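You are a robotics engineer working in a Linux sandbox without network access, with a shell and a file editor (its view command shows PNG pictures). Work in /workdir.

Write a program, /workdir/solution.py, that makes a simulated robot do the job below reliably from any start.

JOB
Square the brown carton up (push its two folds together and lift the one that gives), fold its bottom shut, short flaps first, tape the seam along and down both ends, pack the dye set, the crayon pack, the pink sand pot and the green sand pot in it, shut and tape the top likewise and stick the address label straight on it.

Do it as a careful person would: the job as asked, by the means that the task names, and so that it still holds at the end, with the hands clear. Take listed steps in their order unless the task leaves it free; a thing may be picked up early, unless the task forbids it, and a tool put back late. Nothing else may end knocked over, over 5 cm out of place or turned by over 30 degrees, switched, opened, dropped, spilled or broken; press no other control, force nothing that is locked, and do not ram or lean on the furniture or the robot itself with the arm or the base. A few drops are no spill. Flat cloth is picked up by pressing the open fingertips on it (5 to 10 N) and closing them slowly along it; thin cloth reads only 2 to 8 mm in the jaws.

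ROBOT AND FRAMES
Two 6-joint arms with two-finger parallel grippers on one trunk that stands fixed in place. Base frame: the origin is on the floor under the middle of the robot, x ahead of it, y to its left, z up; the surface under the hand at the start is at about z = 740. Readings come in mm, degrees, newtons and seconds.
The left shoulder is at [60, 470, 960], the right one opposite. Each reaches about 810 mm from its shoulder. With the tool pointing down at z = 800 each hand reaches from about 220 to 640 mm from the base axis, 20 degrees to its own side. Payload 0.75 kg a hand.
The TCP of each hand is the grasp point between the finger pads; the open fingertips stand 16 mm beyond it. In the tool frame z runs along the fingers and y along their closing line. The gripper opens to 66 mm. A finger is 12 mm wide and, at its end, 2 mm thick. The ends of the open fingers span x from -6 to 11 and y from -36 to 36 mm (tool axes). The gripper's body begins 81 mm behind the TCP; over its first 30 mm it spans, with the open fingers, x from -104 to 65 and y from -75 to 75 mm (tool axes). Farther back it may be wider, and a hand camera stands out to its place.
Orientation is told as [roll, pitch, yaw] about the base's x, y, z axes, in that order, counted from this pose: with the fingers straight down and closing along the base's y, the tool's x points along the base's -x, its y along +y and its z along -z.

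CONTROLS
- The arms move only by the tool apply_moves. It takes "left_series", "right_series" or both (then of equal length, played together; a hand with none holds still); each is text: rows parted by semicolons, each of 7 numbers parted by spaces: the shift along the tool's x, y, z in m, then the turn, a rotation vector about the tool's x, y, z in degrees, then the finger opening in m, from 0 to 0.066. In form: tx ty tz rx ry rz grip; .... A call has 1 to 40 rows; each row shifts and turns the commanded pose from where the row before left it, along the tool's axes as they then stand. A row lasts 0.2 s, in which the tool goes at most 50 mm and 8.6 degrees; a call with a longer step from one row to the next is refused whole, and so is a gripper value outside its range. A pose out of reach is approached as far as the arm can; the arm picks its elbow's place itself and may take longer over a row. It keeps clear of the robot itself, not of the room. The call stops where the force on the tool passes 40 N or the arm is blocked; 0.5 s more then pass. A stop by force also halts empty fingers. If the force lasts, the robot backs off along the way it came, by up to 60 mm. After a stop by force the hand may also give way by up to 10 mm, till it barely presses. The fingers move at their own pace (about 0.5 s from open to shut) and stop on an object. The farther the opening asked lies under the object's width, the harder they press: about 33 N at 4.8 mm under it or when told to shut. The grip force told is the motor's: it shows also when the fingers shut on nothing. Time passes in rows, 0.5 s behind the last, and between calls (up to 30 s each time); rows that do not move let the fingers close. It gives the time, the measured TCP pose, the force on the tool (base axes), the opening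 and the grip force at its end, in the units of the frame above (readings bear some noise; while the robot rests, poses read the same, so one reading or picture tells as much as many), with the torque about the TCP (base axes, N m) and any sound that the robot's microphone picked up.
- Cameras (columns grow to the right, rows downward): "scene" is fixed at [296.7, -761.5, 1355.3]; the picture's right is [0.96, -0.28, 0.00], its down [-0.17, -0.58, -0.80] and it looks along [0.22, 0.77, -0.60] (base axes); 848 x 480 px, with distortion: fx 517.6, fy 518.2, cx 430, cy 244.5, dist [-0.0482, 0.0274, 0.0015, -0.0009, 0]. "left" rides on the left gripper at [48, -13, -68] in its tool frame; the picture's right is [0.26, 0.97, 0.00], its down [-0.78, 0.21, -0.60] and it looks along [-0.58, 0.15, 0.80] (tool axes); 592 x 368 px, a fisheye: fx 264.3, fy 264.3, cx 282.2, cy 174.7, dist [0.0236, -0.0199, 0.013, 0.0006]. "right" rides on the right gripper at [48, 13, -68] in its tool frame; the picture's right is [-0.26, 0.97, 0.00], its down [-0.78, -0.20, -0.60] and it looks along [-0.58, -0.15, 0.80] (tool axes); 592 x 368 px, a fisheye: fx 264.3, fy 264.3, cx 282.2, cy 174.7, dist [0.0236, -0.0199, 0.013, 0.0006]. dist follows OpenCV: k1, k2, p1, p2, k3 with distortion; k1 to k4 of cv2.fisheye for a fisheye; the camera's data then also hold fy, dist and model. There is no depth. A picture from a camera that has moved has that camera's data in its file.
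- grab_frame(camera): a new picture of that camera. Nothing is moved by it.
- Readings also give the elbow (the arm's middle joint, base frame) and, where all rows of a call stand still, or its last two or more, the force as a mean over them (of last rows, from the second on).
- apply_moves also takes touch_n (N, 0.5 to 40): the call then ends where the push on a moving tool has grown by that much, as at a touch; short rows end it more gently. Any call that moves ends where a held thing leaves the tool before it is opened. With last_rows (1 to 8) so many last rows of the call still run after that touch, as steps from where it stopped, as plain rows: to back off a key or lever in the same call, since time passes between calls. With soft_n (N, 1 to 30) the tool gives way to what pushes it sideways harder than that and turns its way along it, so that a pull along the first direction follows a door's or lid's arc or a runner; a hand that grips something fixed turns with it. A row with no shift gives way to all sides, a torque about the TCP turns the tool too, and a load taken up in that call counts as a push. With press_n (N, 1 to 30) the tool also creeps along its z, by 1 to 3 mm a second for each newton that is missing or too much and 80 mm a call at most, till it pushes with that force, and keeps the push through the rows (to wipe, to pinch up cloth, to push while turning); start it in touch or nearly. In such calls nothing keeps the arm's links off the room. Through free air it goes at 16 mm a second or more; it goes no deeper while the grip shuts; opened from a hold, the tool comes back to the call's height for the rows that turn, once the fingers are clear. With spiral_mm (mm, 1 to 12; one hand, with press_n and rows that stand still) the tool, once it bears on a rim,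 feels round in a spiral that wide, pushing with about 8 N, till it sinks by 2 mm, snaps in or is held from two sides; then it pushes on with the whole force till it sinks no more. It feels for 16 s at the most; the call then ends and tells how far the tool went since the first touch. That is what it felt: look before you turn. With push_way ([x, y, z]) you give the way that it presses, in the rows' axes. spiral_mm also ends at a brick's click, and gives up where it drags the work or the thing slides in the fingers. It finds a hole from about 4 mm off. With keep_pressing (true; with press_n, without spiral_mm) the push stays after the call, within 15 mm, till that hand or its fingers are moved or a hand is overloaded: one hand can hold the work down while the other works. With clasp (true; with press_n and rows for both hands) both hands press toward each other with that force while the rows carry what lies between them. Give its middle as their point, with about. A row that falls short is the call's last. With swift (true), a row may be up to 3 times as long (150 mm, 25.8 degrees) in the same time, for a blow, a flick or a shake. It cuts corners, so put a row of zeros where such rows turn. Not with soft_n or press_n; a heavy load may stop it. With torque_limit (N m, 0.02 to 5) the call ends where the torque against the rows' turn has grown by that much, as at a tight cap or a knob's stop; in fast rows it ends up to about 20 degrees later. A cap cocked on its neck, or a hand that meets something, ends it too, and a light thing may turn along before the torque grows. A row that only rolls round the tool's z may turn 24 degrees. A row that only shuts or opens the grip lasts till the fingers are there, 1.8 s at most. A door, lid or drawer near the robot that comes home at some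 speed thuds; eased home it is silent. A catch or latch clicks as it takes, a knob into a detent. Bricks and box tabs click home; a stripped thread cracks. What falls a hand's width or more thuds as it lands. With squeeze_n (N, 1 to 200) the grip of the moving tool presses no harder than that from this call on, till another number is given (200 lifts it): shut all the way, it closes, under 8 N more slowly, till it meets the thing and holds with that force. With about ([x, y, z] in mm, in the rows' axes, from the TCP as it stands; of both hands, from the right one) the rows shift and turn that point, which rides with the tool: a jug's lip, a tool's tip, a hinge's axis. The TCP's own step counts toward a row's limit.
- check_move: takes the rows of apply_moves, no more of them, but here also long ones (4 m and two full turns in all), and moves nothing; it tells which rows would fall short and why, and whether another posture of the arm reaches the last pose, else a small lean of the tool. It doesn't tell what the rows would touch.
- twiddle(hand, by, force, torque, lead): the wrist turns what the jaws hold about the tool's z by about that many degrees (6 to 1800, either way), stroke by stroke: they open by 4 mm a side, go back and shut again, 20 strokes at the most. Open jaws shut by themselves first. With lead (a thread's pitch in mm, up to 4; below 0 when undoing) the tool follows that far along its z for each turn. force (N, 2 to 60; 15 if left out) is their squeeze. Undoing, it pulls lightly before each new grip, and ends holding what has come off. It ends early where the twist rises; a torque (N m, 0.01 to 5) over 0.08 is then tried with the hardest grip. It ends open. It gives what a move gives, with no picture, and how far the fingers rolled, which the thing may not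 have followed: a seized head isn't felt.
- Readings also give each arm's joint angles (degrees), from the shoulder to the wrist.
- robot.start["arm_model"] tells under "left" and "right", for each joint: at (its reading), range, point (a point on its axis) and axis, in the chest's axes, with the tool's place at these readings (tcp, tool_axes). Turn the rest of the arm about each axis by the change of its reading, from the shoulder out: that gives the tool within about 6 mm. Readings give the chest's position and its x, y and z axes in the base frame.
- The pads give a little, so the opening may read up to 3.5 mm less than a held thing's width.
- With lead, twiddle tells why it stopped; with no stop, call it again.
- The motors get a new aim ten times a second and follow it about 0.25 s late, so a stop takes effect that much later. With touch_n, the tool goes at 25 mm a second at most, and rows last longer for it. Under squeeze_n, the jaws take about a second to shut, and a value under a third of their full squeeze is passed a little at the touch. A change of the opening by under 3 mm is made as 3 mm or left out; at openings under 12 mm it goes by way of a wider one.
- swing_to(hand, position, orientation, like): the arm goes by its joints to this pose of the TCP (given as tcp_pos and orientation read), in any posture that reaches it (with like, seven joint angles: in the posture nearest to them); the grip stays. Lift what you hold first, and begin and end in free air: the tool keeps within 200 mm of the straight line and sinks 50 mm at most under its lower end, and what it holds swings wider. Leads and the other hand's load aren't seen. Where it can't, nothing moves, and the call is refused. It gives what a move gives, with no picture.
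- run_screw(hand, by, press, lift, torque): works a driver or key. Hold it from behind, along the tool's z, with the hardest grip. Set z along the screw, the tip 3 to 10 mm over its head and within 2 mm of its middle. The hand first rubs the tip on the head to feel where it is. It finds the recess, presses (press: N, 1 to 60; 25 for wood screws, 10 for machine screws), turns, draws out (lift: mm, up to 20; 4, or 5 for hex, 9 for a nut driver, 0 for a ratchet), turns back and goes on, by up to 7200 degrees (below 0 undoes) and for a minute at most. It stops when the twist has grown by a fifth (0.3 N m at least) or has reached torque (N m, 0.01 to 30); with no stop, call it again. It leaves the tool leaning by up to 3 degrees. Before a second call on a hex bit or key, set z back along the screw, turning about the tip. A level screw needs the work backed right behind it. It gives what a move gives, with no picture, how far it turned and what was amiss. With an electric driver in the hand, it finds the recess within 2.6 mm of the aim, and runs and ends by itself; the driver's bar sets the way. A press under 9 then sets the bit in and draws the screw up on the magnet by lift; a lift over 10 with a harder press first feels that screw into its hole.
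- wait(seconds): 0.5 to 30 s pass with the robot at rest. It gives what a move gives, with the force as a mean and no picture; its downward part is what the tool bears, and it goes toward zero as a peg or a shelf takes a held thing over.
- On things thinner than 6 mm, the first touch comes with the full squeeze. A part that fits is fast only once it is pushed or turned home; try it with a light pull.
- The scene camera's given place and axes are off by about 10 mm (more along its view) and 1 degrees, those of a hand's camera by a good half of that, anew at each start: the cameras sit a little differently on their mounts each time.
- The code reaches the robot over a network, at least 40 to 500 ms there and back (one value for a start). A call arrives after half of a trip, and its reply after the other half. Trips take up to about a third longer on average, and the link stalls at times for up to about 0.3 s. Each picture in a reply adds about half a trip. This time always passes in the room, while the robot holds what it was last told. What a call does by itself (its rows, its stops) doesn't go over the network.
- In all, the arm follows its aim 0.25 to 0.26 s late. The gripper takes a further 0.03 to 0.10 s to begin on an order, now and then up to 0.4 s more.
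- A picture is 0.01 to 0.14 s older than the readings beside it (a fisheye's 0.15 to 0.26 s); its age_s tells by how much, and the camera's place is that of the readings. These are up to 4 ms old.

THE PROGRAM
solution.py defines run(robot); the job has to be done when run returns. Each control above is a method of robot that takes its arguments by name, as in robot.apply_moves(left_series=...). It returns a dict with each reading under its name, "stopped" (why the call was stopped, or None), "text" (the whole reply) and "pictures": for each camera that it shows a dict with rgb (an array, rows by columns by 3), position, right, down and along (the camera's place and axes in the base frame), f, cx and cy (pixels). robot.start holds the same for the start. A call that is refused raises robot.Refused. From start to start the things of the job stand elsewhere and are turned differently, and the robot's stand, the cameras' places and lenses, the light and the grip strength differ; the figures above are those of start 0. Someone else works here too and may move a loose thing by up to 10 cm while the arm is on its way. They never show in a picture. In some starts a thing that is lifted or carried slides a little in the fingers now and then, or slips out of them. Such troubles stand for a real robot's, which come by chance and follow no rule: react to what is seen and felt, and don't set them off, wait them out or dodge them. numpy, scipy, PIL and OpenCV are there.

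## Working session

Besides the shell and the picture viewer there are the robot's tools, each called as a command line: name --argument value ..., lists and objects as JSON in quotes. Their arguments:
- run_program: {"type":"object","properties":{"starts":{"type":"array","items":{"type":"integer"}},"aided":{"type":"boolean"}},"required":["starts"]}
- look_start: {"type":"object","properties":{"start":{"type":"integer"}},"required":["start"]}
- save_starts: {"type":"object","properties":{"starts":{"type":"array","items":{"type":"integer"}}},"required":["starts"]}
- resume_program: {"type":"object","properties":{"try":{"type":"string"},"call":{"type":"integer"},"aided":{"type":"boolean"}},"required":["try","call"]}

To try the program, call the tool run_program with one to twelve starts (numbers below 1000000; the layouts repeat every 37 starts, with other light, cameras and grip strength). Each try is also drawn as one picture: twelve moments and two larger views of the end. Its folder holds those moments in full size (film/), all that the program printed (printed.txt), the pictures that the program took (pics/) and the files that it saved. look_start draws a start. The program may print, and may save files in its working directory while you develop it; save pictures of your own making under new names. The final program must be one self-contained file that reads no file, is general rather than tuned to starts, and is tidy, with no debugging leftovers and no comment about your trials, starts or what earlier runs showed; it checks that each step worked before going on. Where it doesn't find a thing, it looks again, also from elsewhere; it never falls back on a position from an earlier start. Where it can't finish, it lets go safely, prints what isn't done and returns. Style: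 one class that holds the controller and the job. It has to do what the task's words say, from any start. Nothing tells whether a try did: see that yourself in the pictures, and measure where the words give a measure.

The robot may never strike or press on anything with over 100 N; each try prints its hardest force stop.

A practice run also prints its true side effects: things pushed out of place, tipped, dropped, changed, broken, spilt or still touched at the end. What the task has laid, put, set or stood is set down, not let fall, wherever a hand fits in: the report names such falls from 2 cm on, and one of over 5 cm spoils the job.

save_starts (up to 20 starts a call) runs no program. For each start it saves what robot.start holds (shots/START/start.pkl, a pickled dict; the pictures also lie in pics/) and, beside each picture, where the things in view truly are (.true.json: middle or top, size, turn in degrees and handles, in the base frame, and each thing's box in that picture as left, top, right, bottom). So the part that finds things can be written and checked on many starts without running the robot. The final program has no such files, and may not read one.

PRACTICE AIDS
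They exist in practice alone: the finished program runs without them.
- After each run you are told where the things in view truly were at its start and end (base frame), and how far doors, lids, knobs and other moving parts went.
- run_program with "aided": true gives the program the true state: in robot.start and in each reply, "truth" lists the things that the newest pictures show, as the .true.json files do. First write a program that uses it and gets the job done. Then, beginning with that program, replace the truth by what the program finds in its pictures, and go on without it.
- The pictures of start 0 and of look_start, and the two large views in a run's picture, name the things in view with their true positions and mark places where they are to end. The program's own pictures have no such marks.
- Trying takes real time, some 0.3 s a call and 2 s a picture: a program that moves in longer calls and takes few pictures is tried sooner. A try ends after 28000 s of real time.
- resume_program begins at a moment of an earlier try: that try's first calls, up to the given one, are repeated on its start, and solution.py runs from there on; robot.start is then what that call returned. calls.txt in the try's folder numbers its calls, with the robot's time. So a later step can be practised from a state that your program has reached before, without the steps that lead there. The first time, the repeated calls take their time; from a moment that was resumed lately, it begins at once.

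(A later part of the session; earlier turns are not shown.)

```bash
cd /workdir && ls && cat build.sh && wc -l src/*.py job.py && cat src/i_pack.py
```

```text
__pycache__
build.sh
cal
crop.py
ctl.py
dev.py
devsol.py
dry.py
e1.py
ed.py
gun1.py
guntest.py
job.py
last.sh
lay
lay.py
lg
lg2
lib.py
m2.py
mklay.py
mont.py
off.py
ortho.py
ov.py
pics
plan.py
pm.py
runs
sc.py
shots
sm
solution.py
src
src_082
src_083
src_085
src_086
src_087
src_089
st
start0
steps.py
sweep.py
t.py
t2.py
t3.py
t4.py
t5.py
v
vis.py
why.py
#!/bin/bash
cat /workdir/src/*.py > /workdir/job.py
    42 src/a_head.py
   203 src/b_geom.py
    16 src/c_init.py
   260 src/d_arm.py
    96 src/e_sight.py
   153 src/f_find.py
   229 src/g_carton.py
   231 src/h_tape.py
   289 src/i_pack.py
   166 src/j_job.py
  1685 job.py
  3370 total

    # ------------------------------------------------------------------ the goods

    def clasp(self, off, z, tilt, roll, push=0):
        """The waypoints of both hands, with their open fingers at the carton's end walls."""
        return [goal(self.middle - (LONG + off) * way + z * Z,
                     turn(tilt * np.cross(Z, way)) @ turn((roll - 15) * self.a) @ frame(way, Z), 66, push * way) for way in (self.a, -self.a)]

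    def lift_carton(self):
        both = self.clasp
        self.find_carton("bottom")
        self.fly(*both(45, 900, 35, 0), over=960)
        self.move(*both(15, CLASPED, 12, 0), step=15)
        self.settle(*HANDS, tolerance=2.5)
        self.move(*zip(both(2, CLASPED, 12, 0, 2), both(2, CLASPED, 12, 0, 9)), step=5, hold=1)
        self.move(*both(2, CLASPED + 30, 8, 0, 9), step=10, spin=3)
        self.set_carton(self.middle, SEAM)
        self.move(*both(2, 925, 0, 0, 9), step=10, spin=3)
        self.check(max(map(self.lack, HANDS)) < 20, "the carton isn't between the hands")

    def turn_over(self, middle):
        """Rolls the clasped carton over in the air and sets it on its taped bottom at middle."""
        def set_down():
            self.move(*zip(both(2, 925, 0, 180, 9), both(2, end + 50, 4, 180, 9), both(2, end + 12, 10, 180, 9)), step=12, spin=3)
            self.move(*zip(both(2, end - 1, 12, 180, 9), both(2, end - 1, 12, 180, 3), both(18, end + 3, 15, 180)), step=5)

        both, end = self.clasp, RIM["bottom"] + TABLE - CLASPED
        self.move(*zip(*[both(2, 925, 0, roll, 9) for roll in range(30, 181, 30)]), spin=5)
        self.set_carton(middle, SEAM)
        self.attempt(set_down)
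        self.move(*zip(both(25, end + 50, 24, 180), both(60, 930, 40, 180)))

    def others(self, *names):
        return [thing for name, thing in self.things.items() if name not in names]

    def outline(self, u, height, margin):
        """The block that the carton takes up, shifted along its seam."""
        return block(self.spot(u, 0, TABLE), self.yaw, (2 * (LONG + margin), 2 * (WIDE + margin), height - TABLE))

    def grip_on(self, name, thing, grip, lift=0):
        """A waypoint with the open fingers round a thing's upper sides.

        The grip tells which way the hand leans from the thing's own, by how much, how far ahead of its middle, and how much aside.
        """
        angle, tilt, shift, roll = grip
        way, height = heading(thing["yaw"] + angle), max(thing["dims"][2] - (19 if "pot" in name else 17), 8.5)
        return goal(thing["p"] + shift * way + (height + lift) * Z, turn(roll * way) @ lean(way, tilt), 66)

    def best_grip(self, name, thing, obstacles, *choices):
        """The ease, the hand and the grip of the best way to take a thing, among the given tilts, shifts and rolls."""
        return max((self.ease(hand, obstacles, self.grip_on(name, thing, grip), self.grip_on(name, thing, grip, 65))
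                    - (abs(grip[1] - 20) + 2 * abs(grip[2]) * (len(choices[1]) > 1) + 8 * abs(grip[3])) / 20 - 3 * (hand == "right"), hand, grip)
                   for hand, grip in product(HANDS, product(range(0, 360, 20 if "pot" in name else 180), *choices)))

    def packing_grip(self, name, thing):
        gone = list(STOWED)[:list(STOWED).index(name) + 1]
        return self.best_grip(name, thing, self.others(*gone) + [self.open_carton], STOWED[name][4:5], STOWED[name][5:], (0,))

    def parking_grip(self, name, thing):
        more = [(0,), (0,)] if "pot" in name else [(-36, -20, 0, 20, 36), (-14, 0, 14)]
        return self.best_grip(name, thing, self.others(name), (8, 18, 28, 40), *more)

    def holds(self, hand):
        return self.opening(hand) > 15 and self.state[hand]["grip"] == 0

    def check_grip(self, hand, name, thing):
        """Looks whether a lifted thing sits in the fingers where it is meant to."""
        colour, _, lies = LOOKS[name]
        self.check(self.holds(hand), f"the {name} isn't in the fingers")
        way = np.cross(self.state[hand]["R"][:, 1], Z)
        (shift,), share, _ = self.fit([self.look(hand)], colour, lambda shift: [
            thing["p"] + shift * way + part @ turn(thing["yaw"] * Z).T for part in lies[FLAT]], (0,), (3,), 1)
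        self.check(abs(shift) < 12 and share > -.2, f"the {name} sits badly in the fingers")

    def bring(self, hand, end, over):
        """Carries what a hand holds to a waypoint at which it stands."""
        self.check(self.holds(hand), "the thing isn't in the fingers")
        self.fly(**{hand: self.raised(hand, goal(end["p"], end["R"]), over)}, over=over, step=25)
        self.go(hand, goal(end["p"] + 30 * Z), step=20)
        self.check(self.holds(hand), "the thing isn't in the fingers")
        self.set_down(hand, end["p"])

    def transfer(self, name, hand, grip, end):
        """Takes a thing up and lets go of it at the waypoint end. Tells whether it got there; if not, finds it anew."""
        def pose(thing, lift=65, back=0):
            lying = {**thing, "yaw": yaw + ("pot" not in name) * wrap(thing["yaw"] - yaw, 180)}
            return self.grip_on(name, lying, grip - vec(0, 0, back, 0), lift)

        def carry():
            self.go(hand, pose(found), pose(found, 40), pose(found, 0), step=10)
            self.check(self.lack(hand) < 10, f"the fingers don't get round the {name}")
            self.ease_off(hand)
            self.go(hand, goal(grip=0), hold=1)
            self.go(hand, goal(pose(found, 60)["p"]), step=12, hold=2)
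            self.check_grip(hand, name, {**found, "p": found["p"] + 60 * Z})
            self.bring(hand, end, over)

        yaw, over = self.things[name]["yaw"], 943 if "carton" in self.things else 865
        behind = next((back for back in (55, 30) if "pot" not in name
                       and self.ease(hand, self.others(name), pose(self.things[name], 65, back)) > -3), 0)
        found = self.hover(hand, name, lambda thing: pose(thing, 65, behind), 950)
        if not found:
            return False
        there = self.attempt(carry)
        if not there and self.holds(hand):
            self.attempt(lambda: self.bring(hand, pose(found, 0), over))
        elif "carton" in self.things:
            there = gap(vec(self.want(hand) * (1, 1, 0) + TABLE * Z), [self.things["carton"]]) < -20 or there
        self.go(hand, goal(grip=62), hold=1)
        self.go(hand, self.raised(hand, self.state[hand], over), step=20)
        if not there:
            self.search(hand, name)
        return there

    def park(self, name, zones):
        """Moves a thing to a free place outside the zones, from which it can be packed. The right hand only passes it on to the left."""
        def handy(place):
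            ease, taker, _ = (self.packing_grip if hand == "left" else self.parking_grip)(name, place)
            return ease - 8 * (taker == "right" == hand)

        ease, hand, grip = self.parking_grip(name, self.things[name])
        self.check(ease > -20, f"no hand gets at the {name}")
        others, found, best = self.others(name), [], (-np.inf, 0, None)
        for x, y, swing in product(np.arange(max(self.edges[0] + 45, 255), 690, 20), np.arange(self.edges[1] - 42, -20, -20), (0, -40, 40)):
            place = block(vec(x, y, TABLE), bearing(vec(x, y, 0) - MIRROR[hand] * SHOULDER) + swing - grip[0], GOODS[name])
            points = corners(place, 3)
            room = min(gap(points, others) - 18, gap(points, zones if hand == "left" else zones[:1]) - 8,
                       self.edges[1] - points[:, 1].max(), points[:, 0].min() - self.edges[0])
            far = size((place["p"] - MIRROR["left"] * SHOULDER)[:2]) - (330 if "pot" in name else 460)
            if room > 0:
                found.append((min(room, 14) - abs(far) / 20 - abs(swing) / 20, len(found), place))
        for _, i, place in sorted(found)[::-1]:
            ease = self.ease(hand, others, self.grip_on(name, place, grip), self.grip_on(name, place, grip, 65))
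            best = max(best, (min(ease, handy(place)) if ease > 0 else ease, i, place))
            if best[0] > 8:
                break
        self.check(best[0] > 0, f"there is no room for the {name}")
        if self.transfer(name, hand, grip, self.grip_on(name, best[2], grip)):
            self.things[name] = best[2]

    def tug(self, name):
        """Slides a thing that no hand gets round into the open, under the shut fingertips."""
        def on(shift, end, angle, t, lift):
            p = thing["p"] + end * heading(thing["yaw"]) + t * shift + (thing["dims"][2] - 3 + lift) * Z
            return goal(p, lean(heading(angle), 20), 0)

        thing, others, found = self.things[name], self.others(name), []
        for shift in (70 * heading(angle) for angle in range(0, 360, 30)):
            way = np.vstack([corners(thing, 4) + t * shift for t in (.3, .6, 1)])
            ease, *hold = max((self.ease(hand, others, *[on(shift, end, angle, *at) for at in ((0, 60), (0, 0), (1, 0))]) - abs(end) / 20, hand, end, angle)
                              for hand, end, angle in product(HANDS, (0,) if "pot" in name else (-36, 0, 36), range(0, 360, 20)))
            room = min(gap(way, others), self.edges[1] - way[:, 1].max(), way[:, 0].min() - self.edges[0], 15)
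            found.append((min(ease, 2 * room) + self.parking_grip(name, {**thing, "p": thing["p"] + shift})[0] / 5, len(found), shift, *hold))
        worth, _, shift, hand, *hold = max(found)
        self.check(worth > -25, f"the {name} is out of reach")
        self.slide([hand], lambda _, t, lift: on(shift, *hold, t, lift))
        self.search(hand, name)

    def clear(self, names, zones):
        """Parks the first of some things that allows it; if none does, slides one to where it may."""
        self.check(any(self.attempt(lambda: self.park(name, zones)) for name in names)
                   or any(self.attempt(lambda: self.tug(name)) for name in names), "there is no room to work")

    def stowed(self, name):
        """The waypoint at which a thing is let go in the carton, clear of the short flaps' sweep."""
        u, v, base, way, tilt, shift = STOWED[name]
        place = block(self.spot(u, v, TABLE + base), self.yaw, GOODS[name])
        return {**self.grip_on(name, place, (90 * way, tilt, shift, 0)), "R": turn(-u / 4 * self.f) @ lean(way * self.f, tilt)}

    def find_open(self):
        self.find_carton("open")
        self.things["carton"] = self.open_carton = self.outline(0, RIM["open"], 5)

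    def pack(self, name):
        """Puts a thing in its place in the carton, by way of a handier place if it needs one."""
        for _ in range(8):
            ease, hand, grip = self.packing_grip(name, self.things[name])
            if ease < -3:
                self.clear([name], [self.open_carton])
            elif self.transfer(name, hand, grip, self.stowed(name)):
                del self.things[name]
                return
            else:
                self.find_open()
        raise RuntimeError(f"the {name} isn't in the carton")

    def shove(self, hand, distance):
        """Pushes the packed carton along its seam, away from a hand, with its open fingers."""
        way = self.away(hand)
        p = self.spot(0, 0, 800) - (LONG + 5) * way
        self.fly(**{hand: goal(p - 25 * way + 125 * Z, lean(way, 28), 66)}, over=930)
        self.go(hand, goal(p - 20 * way), step=20)
        self.go(hand, goal(p), goal(p + distance * way, push=2 * way), step=8)
        self.go(hand, goal(p + (distance - 25) * way, push=O), goal(p + (distance - 30) * way + 130 * Z), step=20)
        self.set_carton(self.middle + distance * way, self.yaw)

    # ------------------------------------------------------------------ the label

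    def edgewise(self, p, way, dip, side, slew, grip):
        """A waypoint with one finger over the other, on a plane that dips toward way, and slewed in that plane."""
        return goal(p, frame(cos(dip) * way - sin(dip) * Z, side * np.cross(Z, way)) @ turn(slew * Y), grip)

    def peel(self, label, dip, *hold):
        """The waypoints by which a finger scoops up the label's overhanging end till the other meets it, and peels it off."""
        way = heading(label["yaw"] + 90)
        crease = label["p"] + 75 * Z - 19 * way
        ahead, up = cos(dip) * way - sin(dip) * Z, sin(dip) * way + cos(dip) * Z
        scoop = [(crease - 38 * (cos(t * dip) * way - sin(t * dip) * Z) + 21 * ahead + 17 * (1 - t) * up, 34 * (1 - t)) for t in np.linspace(0, 1, 4)]
        first, last = scoop[0][0] - 3 * Z, scoop[-1][0]
        path = [(first - 25 * way + 70 * Z, 34), (first - 25 * way, 34), (first, 34), *scoop[1:],
                (last - 20 * way + 20 * Z, 0), (last - 40 * way + 110 * Z, 0)]
        return [self.edgewise(p, way, dip, *hold, grip) for p, grip in path]

    def on_label(self, hand, back, up, hold=None, grip=0):
        """A waypoint over the label's place, back from the end that the hand lays first: its own, or that of the other hand."""
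        way = self.away(hand)
        p = self.spot(0, -33, RIM["top"] + up) + (57 - back) * way
        return self.edgewise(p, way, 55, *hold, grip) if hold else goal(p, lean(-way, 42), 44)

    def label_ease(self, distance, hand, dip, *hold):
        """How well a hand peels the label off, once it has pushed the carton away by a distance, and lays it."""
        path = self.peel(self.things["label"], dip, *hold)
        carton = self.outline(distance * self.away(hand) @ self.a, RIM["top"] + 3, 8)
        return min(self.ease(hand, self.others("label") + [carton], *path[:3], path[-1]) + dip / 10,
                   self.ease(hand, self.others(), *[self.on_label(hand, *at, hold) for at in ((38, 110), (84, 15), (170, 80))]) + 2,
                   self.ease(OTHER[hand], [], *[self.on_label(hand, *at) for at in ((19, 0), (104, 60))]) + 6,
                   8 * gap(corners(carton, 9), self.others()) + 64) - abs(hold[1]) / 8 - distance / 40 - 3 * (distance > 0)

    def take_label(self):
        """Peels the label off its feeder, with the carton pushed out of the way meanwhile if need be. Gives the hand and how it holds."""
        distance, hand, dip, *hold = how = max(product((0, 50, 100, 150), HANDS, (55, 48, 40, 32), (1, -1), range(-45, 46, 15)),
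                                               key=lambda how: self.label_ease(*how))
        self.check(self.label_ease(*how) > -30, "no hand gets at the label")
        waiting = self.on_label(hand, 200, 150, hold)
        if distance:
            self.shove(hand, distance)
        self.check(any(self.hover(hand, "label", lambda label: self.peel(label, dip, *hold)[0], 960) for _ in range(2)),
                   "the label isn't on its feeder")
        path = self.peel(self.things["label"], dip, *hold)
        self.go(hand, path[1], step=15)
        self.settle(hand)
        self.go(hand, path[2], step=5)
        self.go(hand, *path[3:6], step=3, hold=3)
        self.go(hand, *path[6:], step=8)
        if distance:
            self.fly(**{hand: waiting}, over=waiting["p"][2])
            self.shove(OTHER[hand], distance)
            self.find_carton("top", hands=[OTHER[hand]])
        return hand, hold

    def stick_label(self):
        """Lays the label along the front top flap, far end first; the other hand holds it down and presses it on."""
        def lay(back, up, grip=0):
            return self.on_label(hand, back, up, hold, grip)

        def press(back):
            self.go(other, goal(self.want(other) + 12 * Z, push=O), self.on_label(hand, back, 12), step=12)
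            self.go(other, {**self.on_label(hand, back, 1), "push": -4 * Z}, goal(push=-9 * Z), step=4, hold=1)

        hand, hold = self.take_label()
        other = OTHER[hand]
        self.fly(**{hand: lay(38, 110), other: self.on_label(hand, -90, 80)}, over=RIM["top"] + 125)
        self.settle(hand)
        self.go(hand, lay(38, 80), lay(58, 52), lay(76, 30), lay(84, 15), step=6)
        self.go(other, self.on_label(hand, 10, 15), step=15)
        self.settle(other)
        press(19)
        press(50)
        self.go(hand, lay(86, 15, 12), hold=2)
        self.go(hand, lay(102, 9, 12), lay(135, 12, 12), lay(170, 80, 12), step=5)
        for back in (70, 86, 104):
            press(back)
        self.go(other, goal(self.want(other) + 60 * Z, push=O), step=15)

    def label(self):
        """Sticks the label on and looks whether it sits straight; tries anew if it has stayed on its feeder."""
        def shape(u, v, yaw):
            return [self.spot(u, v, RIM["top"]) + box(-57, 57, -38, 38, 0, 1) @ turn((self.yaw + yaw) * Z).T]

        for _ in range(3):
            self.find_carton("top")
            if not self.attempt(self.stick_label):
                self.let_go()
            views = self.look_at(self.spot(0, 0, RIM["top"] - 40))
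            (_, _, yaw), share, _ = self.fit(views, "white", shape, (0, -33, 0), (2, 2, 1))
            if share > .2:
                return self.check(abs(yaw) < 12, "the label isn't straight")
            self.check(self.locate(views, "label", 25), "the label is neither on the carton nor on its feeder")
        raise RuntimeError("the label doesn't come off its feeder")
```

```bash
cd /workdir && cat src/a_head.py src/b_geom.py src/c_init.py src/j_job.py
```

```text
"""Makes up the carton, packs it, tapes it shut and labels it.

Lengths are in mm, angles in degrees, forces in N. A hand's pose is the place p of its fingertips and its axes R.
The carton's axes are a (along its seam, away from the left arm) and f (out of its back wall).
"""
from itertools import product

import cv2
import numpy as np
from scipy import sparse
from scipy.spatial.transform import Rotation

X, Y, Z = np.eye(3)
O = np.zeros(3)
HANDS = ("left", "right")
OTHER = dict(zip(HANDS, HANDS[::-1]))
MIRROR = {"left": np.array([1., -1, 1]), "right": np.ones(3)}
SHOULDER = np.array([60., -470, 960])
TIP = 16                                                   # from the TCP to the fingertips
LIMITS = np.array([[-175, -104, 2, -175, -105, -175], [175, 70, 178, 175, 126, 175.]])
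STIFFNESS = np.array([72., 300, 260, 70, 90, 9])           # of the joints, N m / rad
FRICTION = np.array([.12, .1, .45, .17, .23, .22])         # how far each joint trails its aim, the shoulder by its load
SAG = np.array([0, .145, .08, .28, .21, 0])                # how far each joint gives under the arm's weight, by its load
BENT = 30                                                  # the elbow's angle near full stretch

TABLE = 740.
LONG, WIDE = 113.5, 78.5                                   # from the carton's middle to the outside of its walls
FLAP = 74
CLASPED = 850                                              # the height at which the hands take the carton to turn it over
SEAM = -82                                                 # the bearing of the seam that suits the hands
RIM = {"bottom": 913.75, "top": 839.5, "open": 913.}       # height of the side that is up, once shut; of the open top flaps
GOODS = {"pink sand pot": (50, 50, 38), "green sand pot": (50, 50, 38), "dye set": (100, 50, 32), "crayon pack": (92, 52, 22)}
STOWED = {                                                 # u, v and height in the carton; the hand's lean along f, and its shift
    "crayon pack": (44, 15, 18, 1, 26, 28), "dye set": (-16, 12, 11, 1, 26, 28),
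    "pink sand pot": (-9, 41, 38, 1, 12, 0), "green sand pot": (-9, -17, 38, -1, 12, 0)}
SIZES = {**GOODS, "flat carton": (374, 244, 13), "tape gun": (307, 125, 58), "label": (76, 114, 75)}
CELL = 5                                                   # of the grid on which things are searched for
COLOURS = {                                                # ranges of hue, saturation and brightness, the table's being 1
    "pink": [(-42, -12, .18, 1, .55, 9)], "green": [(100, 145, .11, 1, .4, 9)], "purple": [(245, 290, .16, 1, .3, 9)],
    "orange": [(13, 28.5, .25, 1, .6, 9), (13, 35, .56, 1, 1.25, 9)], "brown": [(24, 44, .28, .85, .3, 1.45)],
    "red or orange": [(-8, 14, .3, 1, .35, 9), (0, 35, .53, 1, .3, 9)], "tape": [(10, 40, .42, 1, .12, 1.8)],
    "white": [(0, 360, 0, .14, 1.28, 9)], "grey": [(0, 360, 0, .055, .72, 1.22)], "dark": [(0, 360, 0, 1, 0, .5)]}


def vec(*v):
    return np.array(v, float)


def size(v):
    return float(np.linalg.norm(v))


def unit(v):
    return np.asarray(v, float) / np.linalg.norm(v, axis=-1, keepdims=True)


def sin(deg):
    return np.sin(np.radians(deg))


def cos(deg):
    return np.cos(np.radians(deg))


def wrap(deg, period=360):
    return (deg + period / 2) % period - period / 2


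def turn(rotvec):
    """The matrix of a rotation vector in degrees."""
    return cv2.Rodrigues(np.radians(rotvec))[0]


def turn_of(R):
    return Rotation.from_matrix(R).as_rotvec(degrees=True)


def heading(deg):
    return vec(cos(deg), sin(deg), 0)


def bearing(v):
    return float(np.degrees(np.arctan2(v[1], v[0])))


def frame(z, x):
    """Tool axes with the fingers along z and the camera's side toward x."""
    y = unit(np.cross(z, x))
    return np.column_stack([np.cross(y, unit(z)), y, unit(z)])


def lean(way, deg, side=1):
    """Fingers down, pointing deg toward way and closing across it; the camera trails (side 1) or leads (-1)."""
    return frame(sin(deg) * way - cos(deg) * Z, -side * (cos(deg) * way + sin(deg) * Z))


def goal(p=None, R=None, grip=None, push=None):
    """A waypoint of one hand; what is left out stays as it was."""
    return {k: v for k, v in dict(p=p, R=R, grip=grip, push=push).items() if v is not None}


def forward(hand, q):
    """Fingertips, tool axes, elbow and wrist at the joint angles q."""
    m = MIRROR[hand]
    R = turn(q[0] * Z) @ turn(q[1] * Y)
    elbow = SHOULDER + R @ vec(60, 0, 300)
    R = R @ turn(q[2] * Y)
    wrist = elbow + 300 * R[:, 2]
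    R = R @ turn(q[3] * Z) @ turn(q[4] * Y) @ turn(q[5] * Z)
    return m * (wrist + (200 + TIP) * R[:, 2]), m[:, None] * R * m, m * elbow, m * wrist


def inverse(hand, p, R):
    """The joint angles for a pose, with the wrist bent down and bent up; none if it is out of reach."""
    m = MIRROR[hand]
    R = m[:, None] * R * m
    w = m * p - (200 + TIP) * R[:, 2] - SHOULDER
    upper, fore, d = np.hypot(60, 300), 300., size(w)
    if not 50 < d < upper + fore - 1.5:
        return []
    crook = np.degrees(np.arctan2(60, 300))
    q1 = bearing(w)
    q2 = np.degrees(np.arccos(w[2] / d) - np.arccos((upper ** 2 + d ** 2 - fore ** 2) / (2 * upper * d))) - crook
    q3 = np.degrees(np.arccos((d ** 2 - upper ** 2 - fore ** 2) / (2 * upper * fore))) + crook
    W = (turn(q1 * Z) @ turn((q2 + q3) * Y)).T @ R
    q4, q5, q6 = bearing(W[:, 2]), np.degrees(np.arccos(np.clip(W[2, 2], -1, 1))), bearing((-W[2, 0], W[2, 1]))
    return [vec(q1, q2, q3, q4, q5, q6), vec(q1, q2, q3, wrap(q4 + 180), -q5, wrap(q6 + 180))]


def jacobian(hand, q, lever=O):
    """Shift (mm) of a point that rides with the hand, and turn of the tool (degrees), for a degree of each joint."""
    m = MIRROR[hand]
    p, R, elbow, wrist = forward(hand, q)
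    fore = turn(q[0] * Z) @ turn((q[1] + q[2]) * Y)
    axes = vec(Z, fore[:, 1], fore[:, 1], fore[:, 2], fore @ turn(q[3] * Z) @ Y, m * R[:, 2]) * m * m[1]
    arms = p + R @ lever - vec(m * SHOULDER, m * SHOULDER, elbow, wrist, wrist, wrist)
    return np.vstack([np.radians(np.cross(axes, arms)).T, axes.T])


def spare(q):
    """How far the joints are from their nearest limit."""
    return min((q - LIMITS[0]).min(), (LIMITS[1] - q).min()) - 4


def bend_of(view, angle):
    """The factor by which a fisheye stretches an angle (radians) off its axis."""
    return 1 + sum(k * angle ** (2 * i + 2) for i, k in enumerate(view["dist"]))


def pixels(view, lines):
    """Where sight lines, in the camera's axes, lie in its picture."""
    out = np.hypot(lines[..., 0], lines[..., 1]) + 1e-9
    angle = np.arctan2(out, lines[..., 2])
    return lines[..., :2] * (view["f"] * angle * bend_of(view, np.minimum(angle, 1.3)) / out)[..., None] + (view["cx"], view["cy"])


def sight_lines(view, points):
    flat = (points - (view["cx"], view["cy"])) / view["f"]
    angle = out = np.hypot(*flat.T) + 1e-9
    for _ in range(8):
        angle = out / bend_of(view, angle)
    return np.column_stack([flat * (np.sin(angle) / out)[:, None], np.cos(angle)])


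def block(p, yaw, dims, **more):
    """A cuboid with the middle of its underside at p."""
    return dict(p=p, yaw=yaw, dims=vec(*dims), **more)


def corners(b, count=2):
    """Points of a block: its corners, or a finer grid."""
    grid = np.stack(np.meshgrid(*[np.linspace(-.5, .5, count)] * 2, (0, 1)), -1).reshape(-1, 3)
    return b["p"] + grid * b["dims"] @ turn(b["yaw"] * Z).T


def box(u0, u1, v0, v1, w0, w1):
    return vec(*[(u, v, w) for u in (u0, u1) for v in (v0, v1) for w in (w0, w1)])


def drum(u, v, radius, w0, w1):
    return vec(*[(u + radius * cos(t), v + radius * sin(t), w) for t in range(0, 360, 20) for w in (w0, w1)])


def tube(slant, low, high):
    """The carton's four walls, about the middle of the back one."""
    ring = vec((112, 0), (-112, 0), (-112 - 150 * cos(slant), -155 * sin(slant)), (112 - 150 * cos(slant), -155 * sin(slant)))
    return vec(*[[(*ring[k], z) for k in (i - 1, i) for z in (low, high)] for i in range(4)])


def carton_parts(form, angle):
    """The carton from its middle on the table: lying or standing with walls aslant, or square with its long flaps raised."""
    if form == "lying":
        return (tube(angle, -122, 122) + (150 * cos(angle), 155 * sin(angle) + 2, 0))[..., [0, 2, 1]]
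    if form == "standing":
        return tube(angle, 0, 246) + (0, 77, 0)
    high, inner = RIM[form] - TABLE, max(77 - FLAP * cos(angle), 0)
    return [np.vstack([box(-LONG, LONG, -WIDE, WIDE, 0, high), box(-109, 109, -inner, inner, high, high + FLAP * sin(angle))])]


def lain(points, roll, pitch, height):
    return points @ turn(-roll * X) @ turn(-pitch * Y) + height * Z


def floor_grid(height):
    return np.stack(np.broadcast_arrays(np.arange(150, 800, CELL)[:, None], np.arange(-800, 620, CELL), height), -1)


def gap(points, blocks):
    """How near the points come to the blocks; below 0, how far they lie within."""
    nearest = np.inf
    for b in blocks:
        out = np.abs((points - b["p"]) @ turn(b["yaw"] * Z) - b["dims"] * Z / 2) - b["dims"] / 2
        nearest = min(nearest, (np.linalg.norm(np.maximum(out, 0), axis=1) + np.minimum(out[:, :2].max(1), 0) * (out[:, 2] <= 0)).min())
    return nearest


def fingers(opening):
    """Points on the outside of the fingers, in the tool's axes."""
    return vec(*[(x, side * (opening / 2 + 2 + .38 * h), -h) for h in (0, 15, 30, 50, 75)
                 for x in (-6 - .29 * h, 11 + .23 * h) for side in (-1, 1)])


BODY = np.vstack([corners(block(vec(-8, 0, -125), 0, (55, 154, 30)), 4),       # the fingers' rail
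                  corners(block(vec(45, 0, -115), 0, (40, 52, 25))),           # the hand's camera
                  corners(block(vec(-74, 0, -165), 0, (77, 60, 53)), 3)])      # the bracket opposite
WRIST = np.vstack([drum(0, 0, 38, -h - 25, -h)[::5] for h in (150, 200)])
GUN_AXES = lean(X, 37).T                                                       # of the held tape gun, in the tool's axes
ROLLER = vec(180, -33, 20)                                                     # from the fingertips, in the gun's axes
TAPE = [drum(0, 0, 12.5, -24, 24), drum(-108, 58, 50, -24, 24),                # on the gun, from its roller
        np.vstack([drum(0, 0, 10, -24, 24), drum(-71, 88, 1, -24, 24)])]
GUN = [drum(32.5, 8.5, 50.5, -24, 23), box(-153, -20, -26, -7.5, -15, 15),     # roll, handle and loose tape, from its middle
       np.vstack([drum(70, 38, 1, -24, 21), drum(141, -50, 10, -24, 21)])]
GUN_BACK = [np.maximum(drum(40, 10, 42, -24, -16), (0, 24, -99)),               # what its plate leaves to be seen
            box(-153, -44, -26, -7.5, -15, 15)]
FLAT = (0, 0, 29)                                                              # how a thing lies: its roll, pitch and height
GUN_LIES = FLAT, (-90, -20.5, 49), (-90, 48, 85), (90, -7, 45), (180, 0, 28)
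LOOKS = {                                                                      # colour, its height, and convex parts that show it
    "pink sand pot": ("pink", 36, {FLAT: [drum(0, 0, 24, 0, 38)]}),
    "green sand pot": ("green", 36, {FLAT: [drum(0, 0, 24, 0, 38)]}),
    "dye set": ("purple", 30, {FLAT: [box(-50, 50, -25, 25, 0, 32)]}),
    "crayon pack": ("orange", 20, {FLAT: [box(-46, 46, -26, 26, 0, 22)]}),
    "flat carton": ("brown", 10, {FLAT: [box(-187, 187, -122, 122, 2, 10)]}),
    "tape gun": ("red or orange", 46, {lie: [lain(part, *lie) for part in (GUN_BACK if lie[0] == 180 else GUN)] for lie in GUN_LIES}),
    "label": ("white", 75, {FLAT: [box(-38, 38, -57, 57, 75, 75)]})}
DECK = block(vec(-125, 0, 0), 0, (600, 1400, 830))


class Packer:
    """The controller and the job."""

    def __init__(self, robot):
        self.robot, self.reply, self.heard = robot, robot.start, ""
        self.error = {h: np.zeros(12) for h in HANDS}          # joint offsets, then the camera's shift and turn
        self.trim = {h: np.zeros(6) for h in HANDS}
        self.lever = {h: O for h in HANDS}                     # where a push acts, in the tool's axes
        self.state = {h: dict(grip=66.) for h in HANDS}
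        self.slant, self.trouble = 2, ""                       # of the carton's walls; what last went wrong
        self.aim, self.unsure, self.things, self.grey, self.gun_home = {}, set(), {}, {}, None
        self.trail, self.creased = [], False                   # the held tape gun's way out; whether the back flap is folded
        for h in HANDS:
            self.resync(h)

    # ------------------------------------------------------------------ the job

    def check(self, good, trouble):
        if not good:
            raise RuntimeError(trouble)

    def attempt(self, action):
        """Tells whether an action worked, and keeps its trouble if not."""
        try:
            action()
        except Exception as trouble:
            self.trouble = str(trouble)
            print(f"That didn't work: {trouble}")
            return False
        return True

    def persist(self, action, tries, look_again=None):
        """Tries an action till it works; after each failure the hands let go."""
        for left in reversed(range(tries)):
            if self.attempt(action):
                return
            self.check(left, self.trouble)
            self.let_go()
            if look_again:
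                look_again()

    def let_go(self):
        """Puts the tape gun down, opens the fingers where they hold something and lifts both hands clear."""
        if self.lever["right"].any():
            self.leave_gun()
        self.move(*[goal(grip=min(self.opening(h) + 25, 66), push=O) for h in HANDS], hold=2)
        self.fly(*[self.raised(h, self.state[h], self.want(h)[2] + 40) for h in HANDS], bend=0, step=15)
        self.fly(*map(self.rest, HANDS), over=1020)

    def take_stock(self):
        """Calibrates the arms and finds everything on the table."""
        views = self.survey()
        self.calibrate(views)
        self.balance(views)
        self.edges = self.table_edges(views)
        for name in LOOKS:
            if not self.locate(views, name):
                self.search("right" if name in ("tape gun", "flat carton") else "left", name)
        label, self.flat = self.things["label"], self.things.pop("flat carton")
        self.things["feeder"] = block(label["p"] + 26 * heading(label["yaw"] + 90), label["yaw"], (120, 118, 74))

    def fixtures(self):
        return [self.things[name] for name in ("label", "feeder", "tape gun")]

    def choose_station(self):
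        """Where the carton is worked on, how far left of that it is packed, and where it lands for that. Gives the zones this takes."""
        def zone(u, v, length, width, swing=0):
            return block(self.spot(u, v, TABLE), SEAM + swing, (length, width, 99))

        def room(*zones):
            return min(18, *(gap(corners(b, 7), zones) for b in self.fixtures()))

        found = []
        for x, y in product(range(350, 411, 10), range(-50, 21, 10)):
            self.set_carton(vec(x, y), SEAM)
            above = [(vec(*g["p"][:2], 943) - d * self.a, g["R"], d) for g in map(self.stowed, GOODS) for d in range(0, 120, 10)]
            aside = max((d + 10 for p, R, d in above if not self.reaches("left", p, R)), default=0)
            zones = [zone(0, 0, 280, 116, swing) for swing in (0, 45, 90, 135)]
            zones += [zone(30, 0, 400, 170), zone(-aside, 0, 240, 170), zone(-277, -24, 76, 68)]
            cost = abs(x - 378) / 4 + abs(y + 5) / 6 + max(self.edges[0] + 100 - x, 0) / 2 - 2 * room(*zones, zone(-220, 0, 30, 136))
            found.append((cost, x, y, aside, zones))
        _, x, y, self.aside, zones = min(found)
        self.station = vec(x, y, 0)
        self.set_carton(self.station, SEAM)
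        self.open_carton = self.outline(-self.aside, RIM["open"], 14)
        self.landing = max((-self.aside, 0, 40, 80), key=lambda u: room(zone(u, 17, 526, 126)))
        return zones + [zone(self.landing, -11, 526, 66)]

    def squaring_ease(self, flat):
        """How well the hands can square the carton up where it lies."""
        a, (x, y, _), fixed = heading(flat["yaw"]), flat["p"], self.fixtures()
        near, far = flat["p"] - 195 * a, flat["p"] + 197 * a
        room = min(gap(corners(b, 7), [flat]) for b in fixed)
        return (min(self.ease("left", fixed, goal(near, lean(a, 30), 66), goal(near + 11 * Z, lean(a, 52), 66)),
                    self.ease("right", fixed, goal(far, lean(-a, 42), 66)), 4 * room - 8, 13)
                - max(abs(flat["yaw"] + 90) - 7, 0) - max(abs(x - 440) - 35, 0) / 4 - max(self.edges[0] + 110 - x, -190 - y, 0) / 4)

    def choose_place(self):
        """Where the carton is squared up."""
        found = [(self.squaring_ease(self.flat), -1, self.flat)]
        for x, y, yaw in product(range(380, 481, 20), range(-240, -39, 20), (-97, -90, -83)):
            place = block(vec(x, y, TABLE), yaw, self.flat["dims"])
            cost = size(place["p"] - self.flat["p"]) / 60 + abs(yaw + 90) / 7 + abs(x - 440) / 40 + 3
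            found.append((self.squaring_ease(place) - cost, len(found), place))
        return max(found)[2]

    def make_room(self):
        """Moves the goods out of the way of the carton and the hands."""
        flat = self.flat
        self.place = place = self.choose_place()
        zones = [block(flat["p"] + t * (place["p"] - flat["p"]), flat["yaw"] + t * (place["yaw"] - flat["yaw"]), (380, 250, 99))
                 for t in np.linspace(0, 1, 5)]
        zones += self.choose_station() + [{**place, "dims": vec(680, 110, 99)}]
        for _ in range(16):
            amiss = [name for name in GOODS if gap(corners(self.things[name], 4), zones[1:]) < 3
                     or self.packing_grip(name, self.things[name])[0] < 0]
            if not amiss:
                return
            self.clear(sorted(amiss, key=lambda name: 6 * ("pot" in name) - self.parking_grip(name, self.things[name])[0]), zones)
        raise RuntimeError("the goods don't get out of the way")

    def open_up(self):
        """Slides the flat carton to its place, opens it and stands it up."""
        self.set_carton(self.flat["p"] - 75 * heading(self.flat["yaw"]), self.flat["yaw"])
        for _ in range(12):
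            self.slant = self.find_carton("lying", self.slant)
            self.flat = {**self.flat, "p": self.spot(75, 0, TABLE), "yaw": self.yaw}
            if self.slant > 20:
                self.stand_up(self.slant, np.minimum(self.station, 385) + 120 * heading(SEAM), SEAM)
                return
            if size(self.flat["p"] - self.place["p"]) > 15 or abs(self.yaw - self.place["yaw"]) > 4:
                self.drag(self.flat, self.place)
            else:
                self.square_up()
                self.slant = 30
        raise RuntimeError("the carton doesn't open")

    def find_standing(self):
        self.slant = self.find_carton("standing", self.slant)

    def erect(self):
        """Opens the carton and stands it up, bottom up. If it slips on the way, it may have landed either way."""
        for _ in range(5):
            if not self.attempt(self.open_up):
                self.let_go()
            if self.attempt(self.find_standing):
                return
        raise RuntimeError("the carton doesn't stand")

    def fill(self):
        """Turns the carton over and packs it."""
        self.persist(self.lift_carton, 3)
        self.turn_over(self.station + self.landing * heading(SEAM))
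        if self.landing + self.aside:
            self.shove("right", self.landing + self.aside)
        self.find_open()
        for name in STOWED:
            self.pack(name)
        del self.things["carton"]
        if self.aside:
            self.shove("left", self.aside)
        self.find_carton("open")

    def steps(self):
        return [("finding the things", self.take_stock), ("making room", self.make_room), ("squaring the carton up", self.erect),
                ("folding the bottom", lambda: self.shut("bottom")), ("taping the bottom", lambda: self.tape("bottom")),
                ("packing", self.fill), ("folding the top", lambda: self.shut("top")), ("taping the top", lambda: self.tape("top")),
                ("putting the tape gun back", self.restore_gun), ("sticking the label on", self.label)]

    def work(self):
        """Does the steps in their order, as far as they succeed, and takes the hands away."""
        steps = self.steps()
        while steps and self.attempt(steps[0][1]):
            steps.pop(0)
        print("Not done: " + ", ".join(name for name, _ in steps) if steps else "The carton is packed, taped and labelled.")
        self.attempt(self.let_go)


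def run(robot):
    Packer(robot).work()
```

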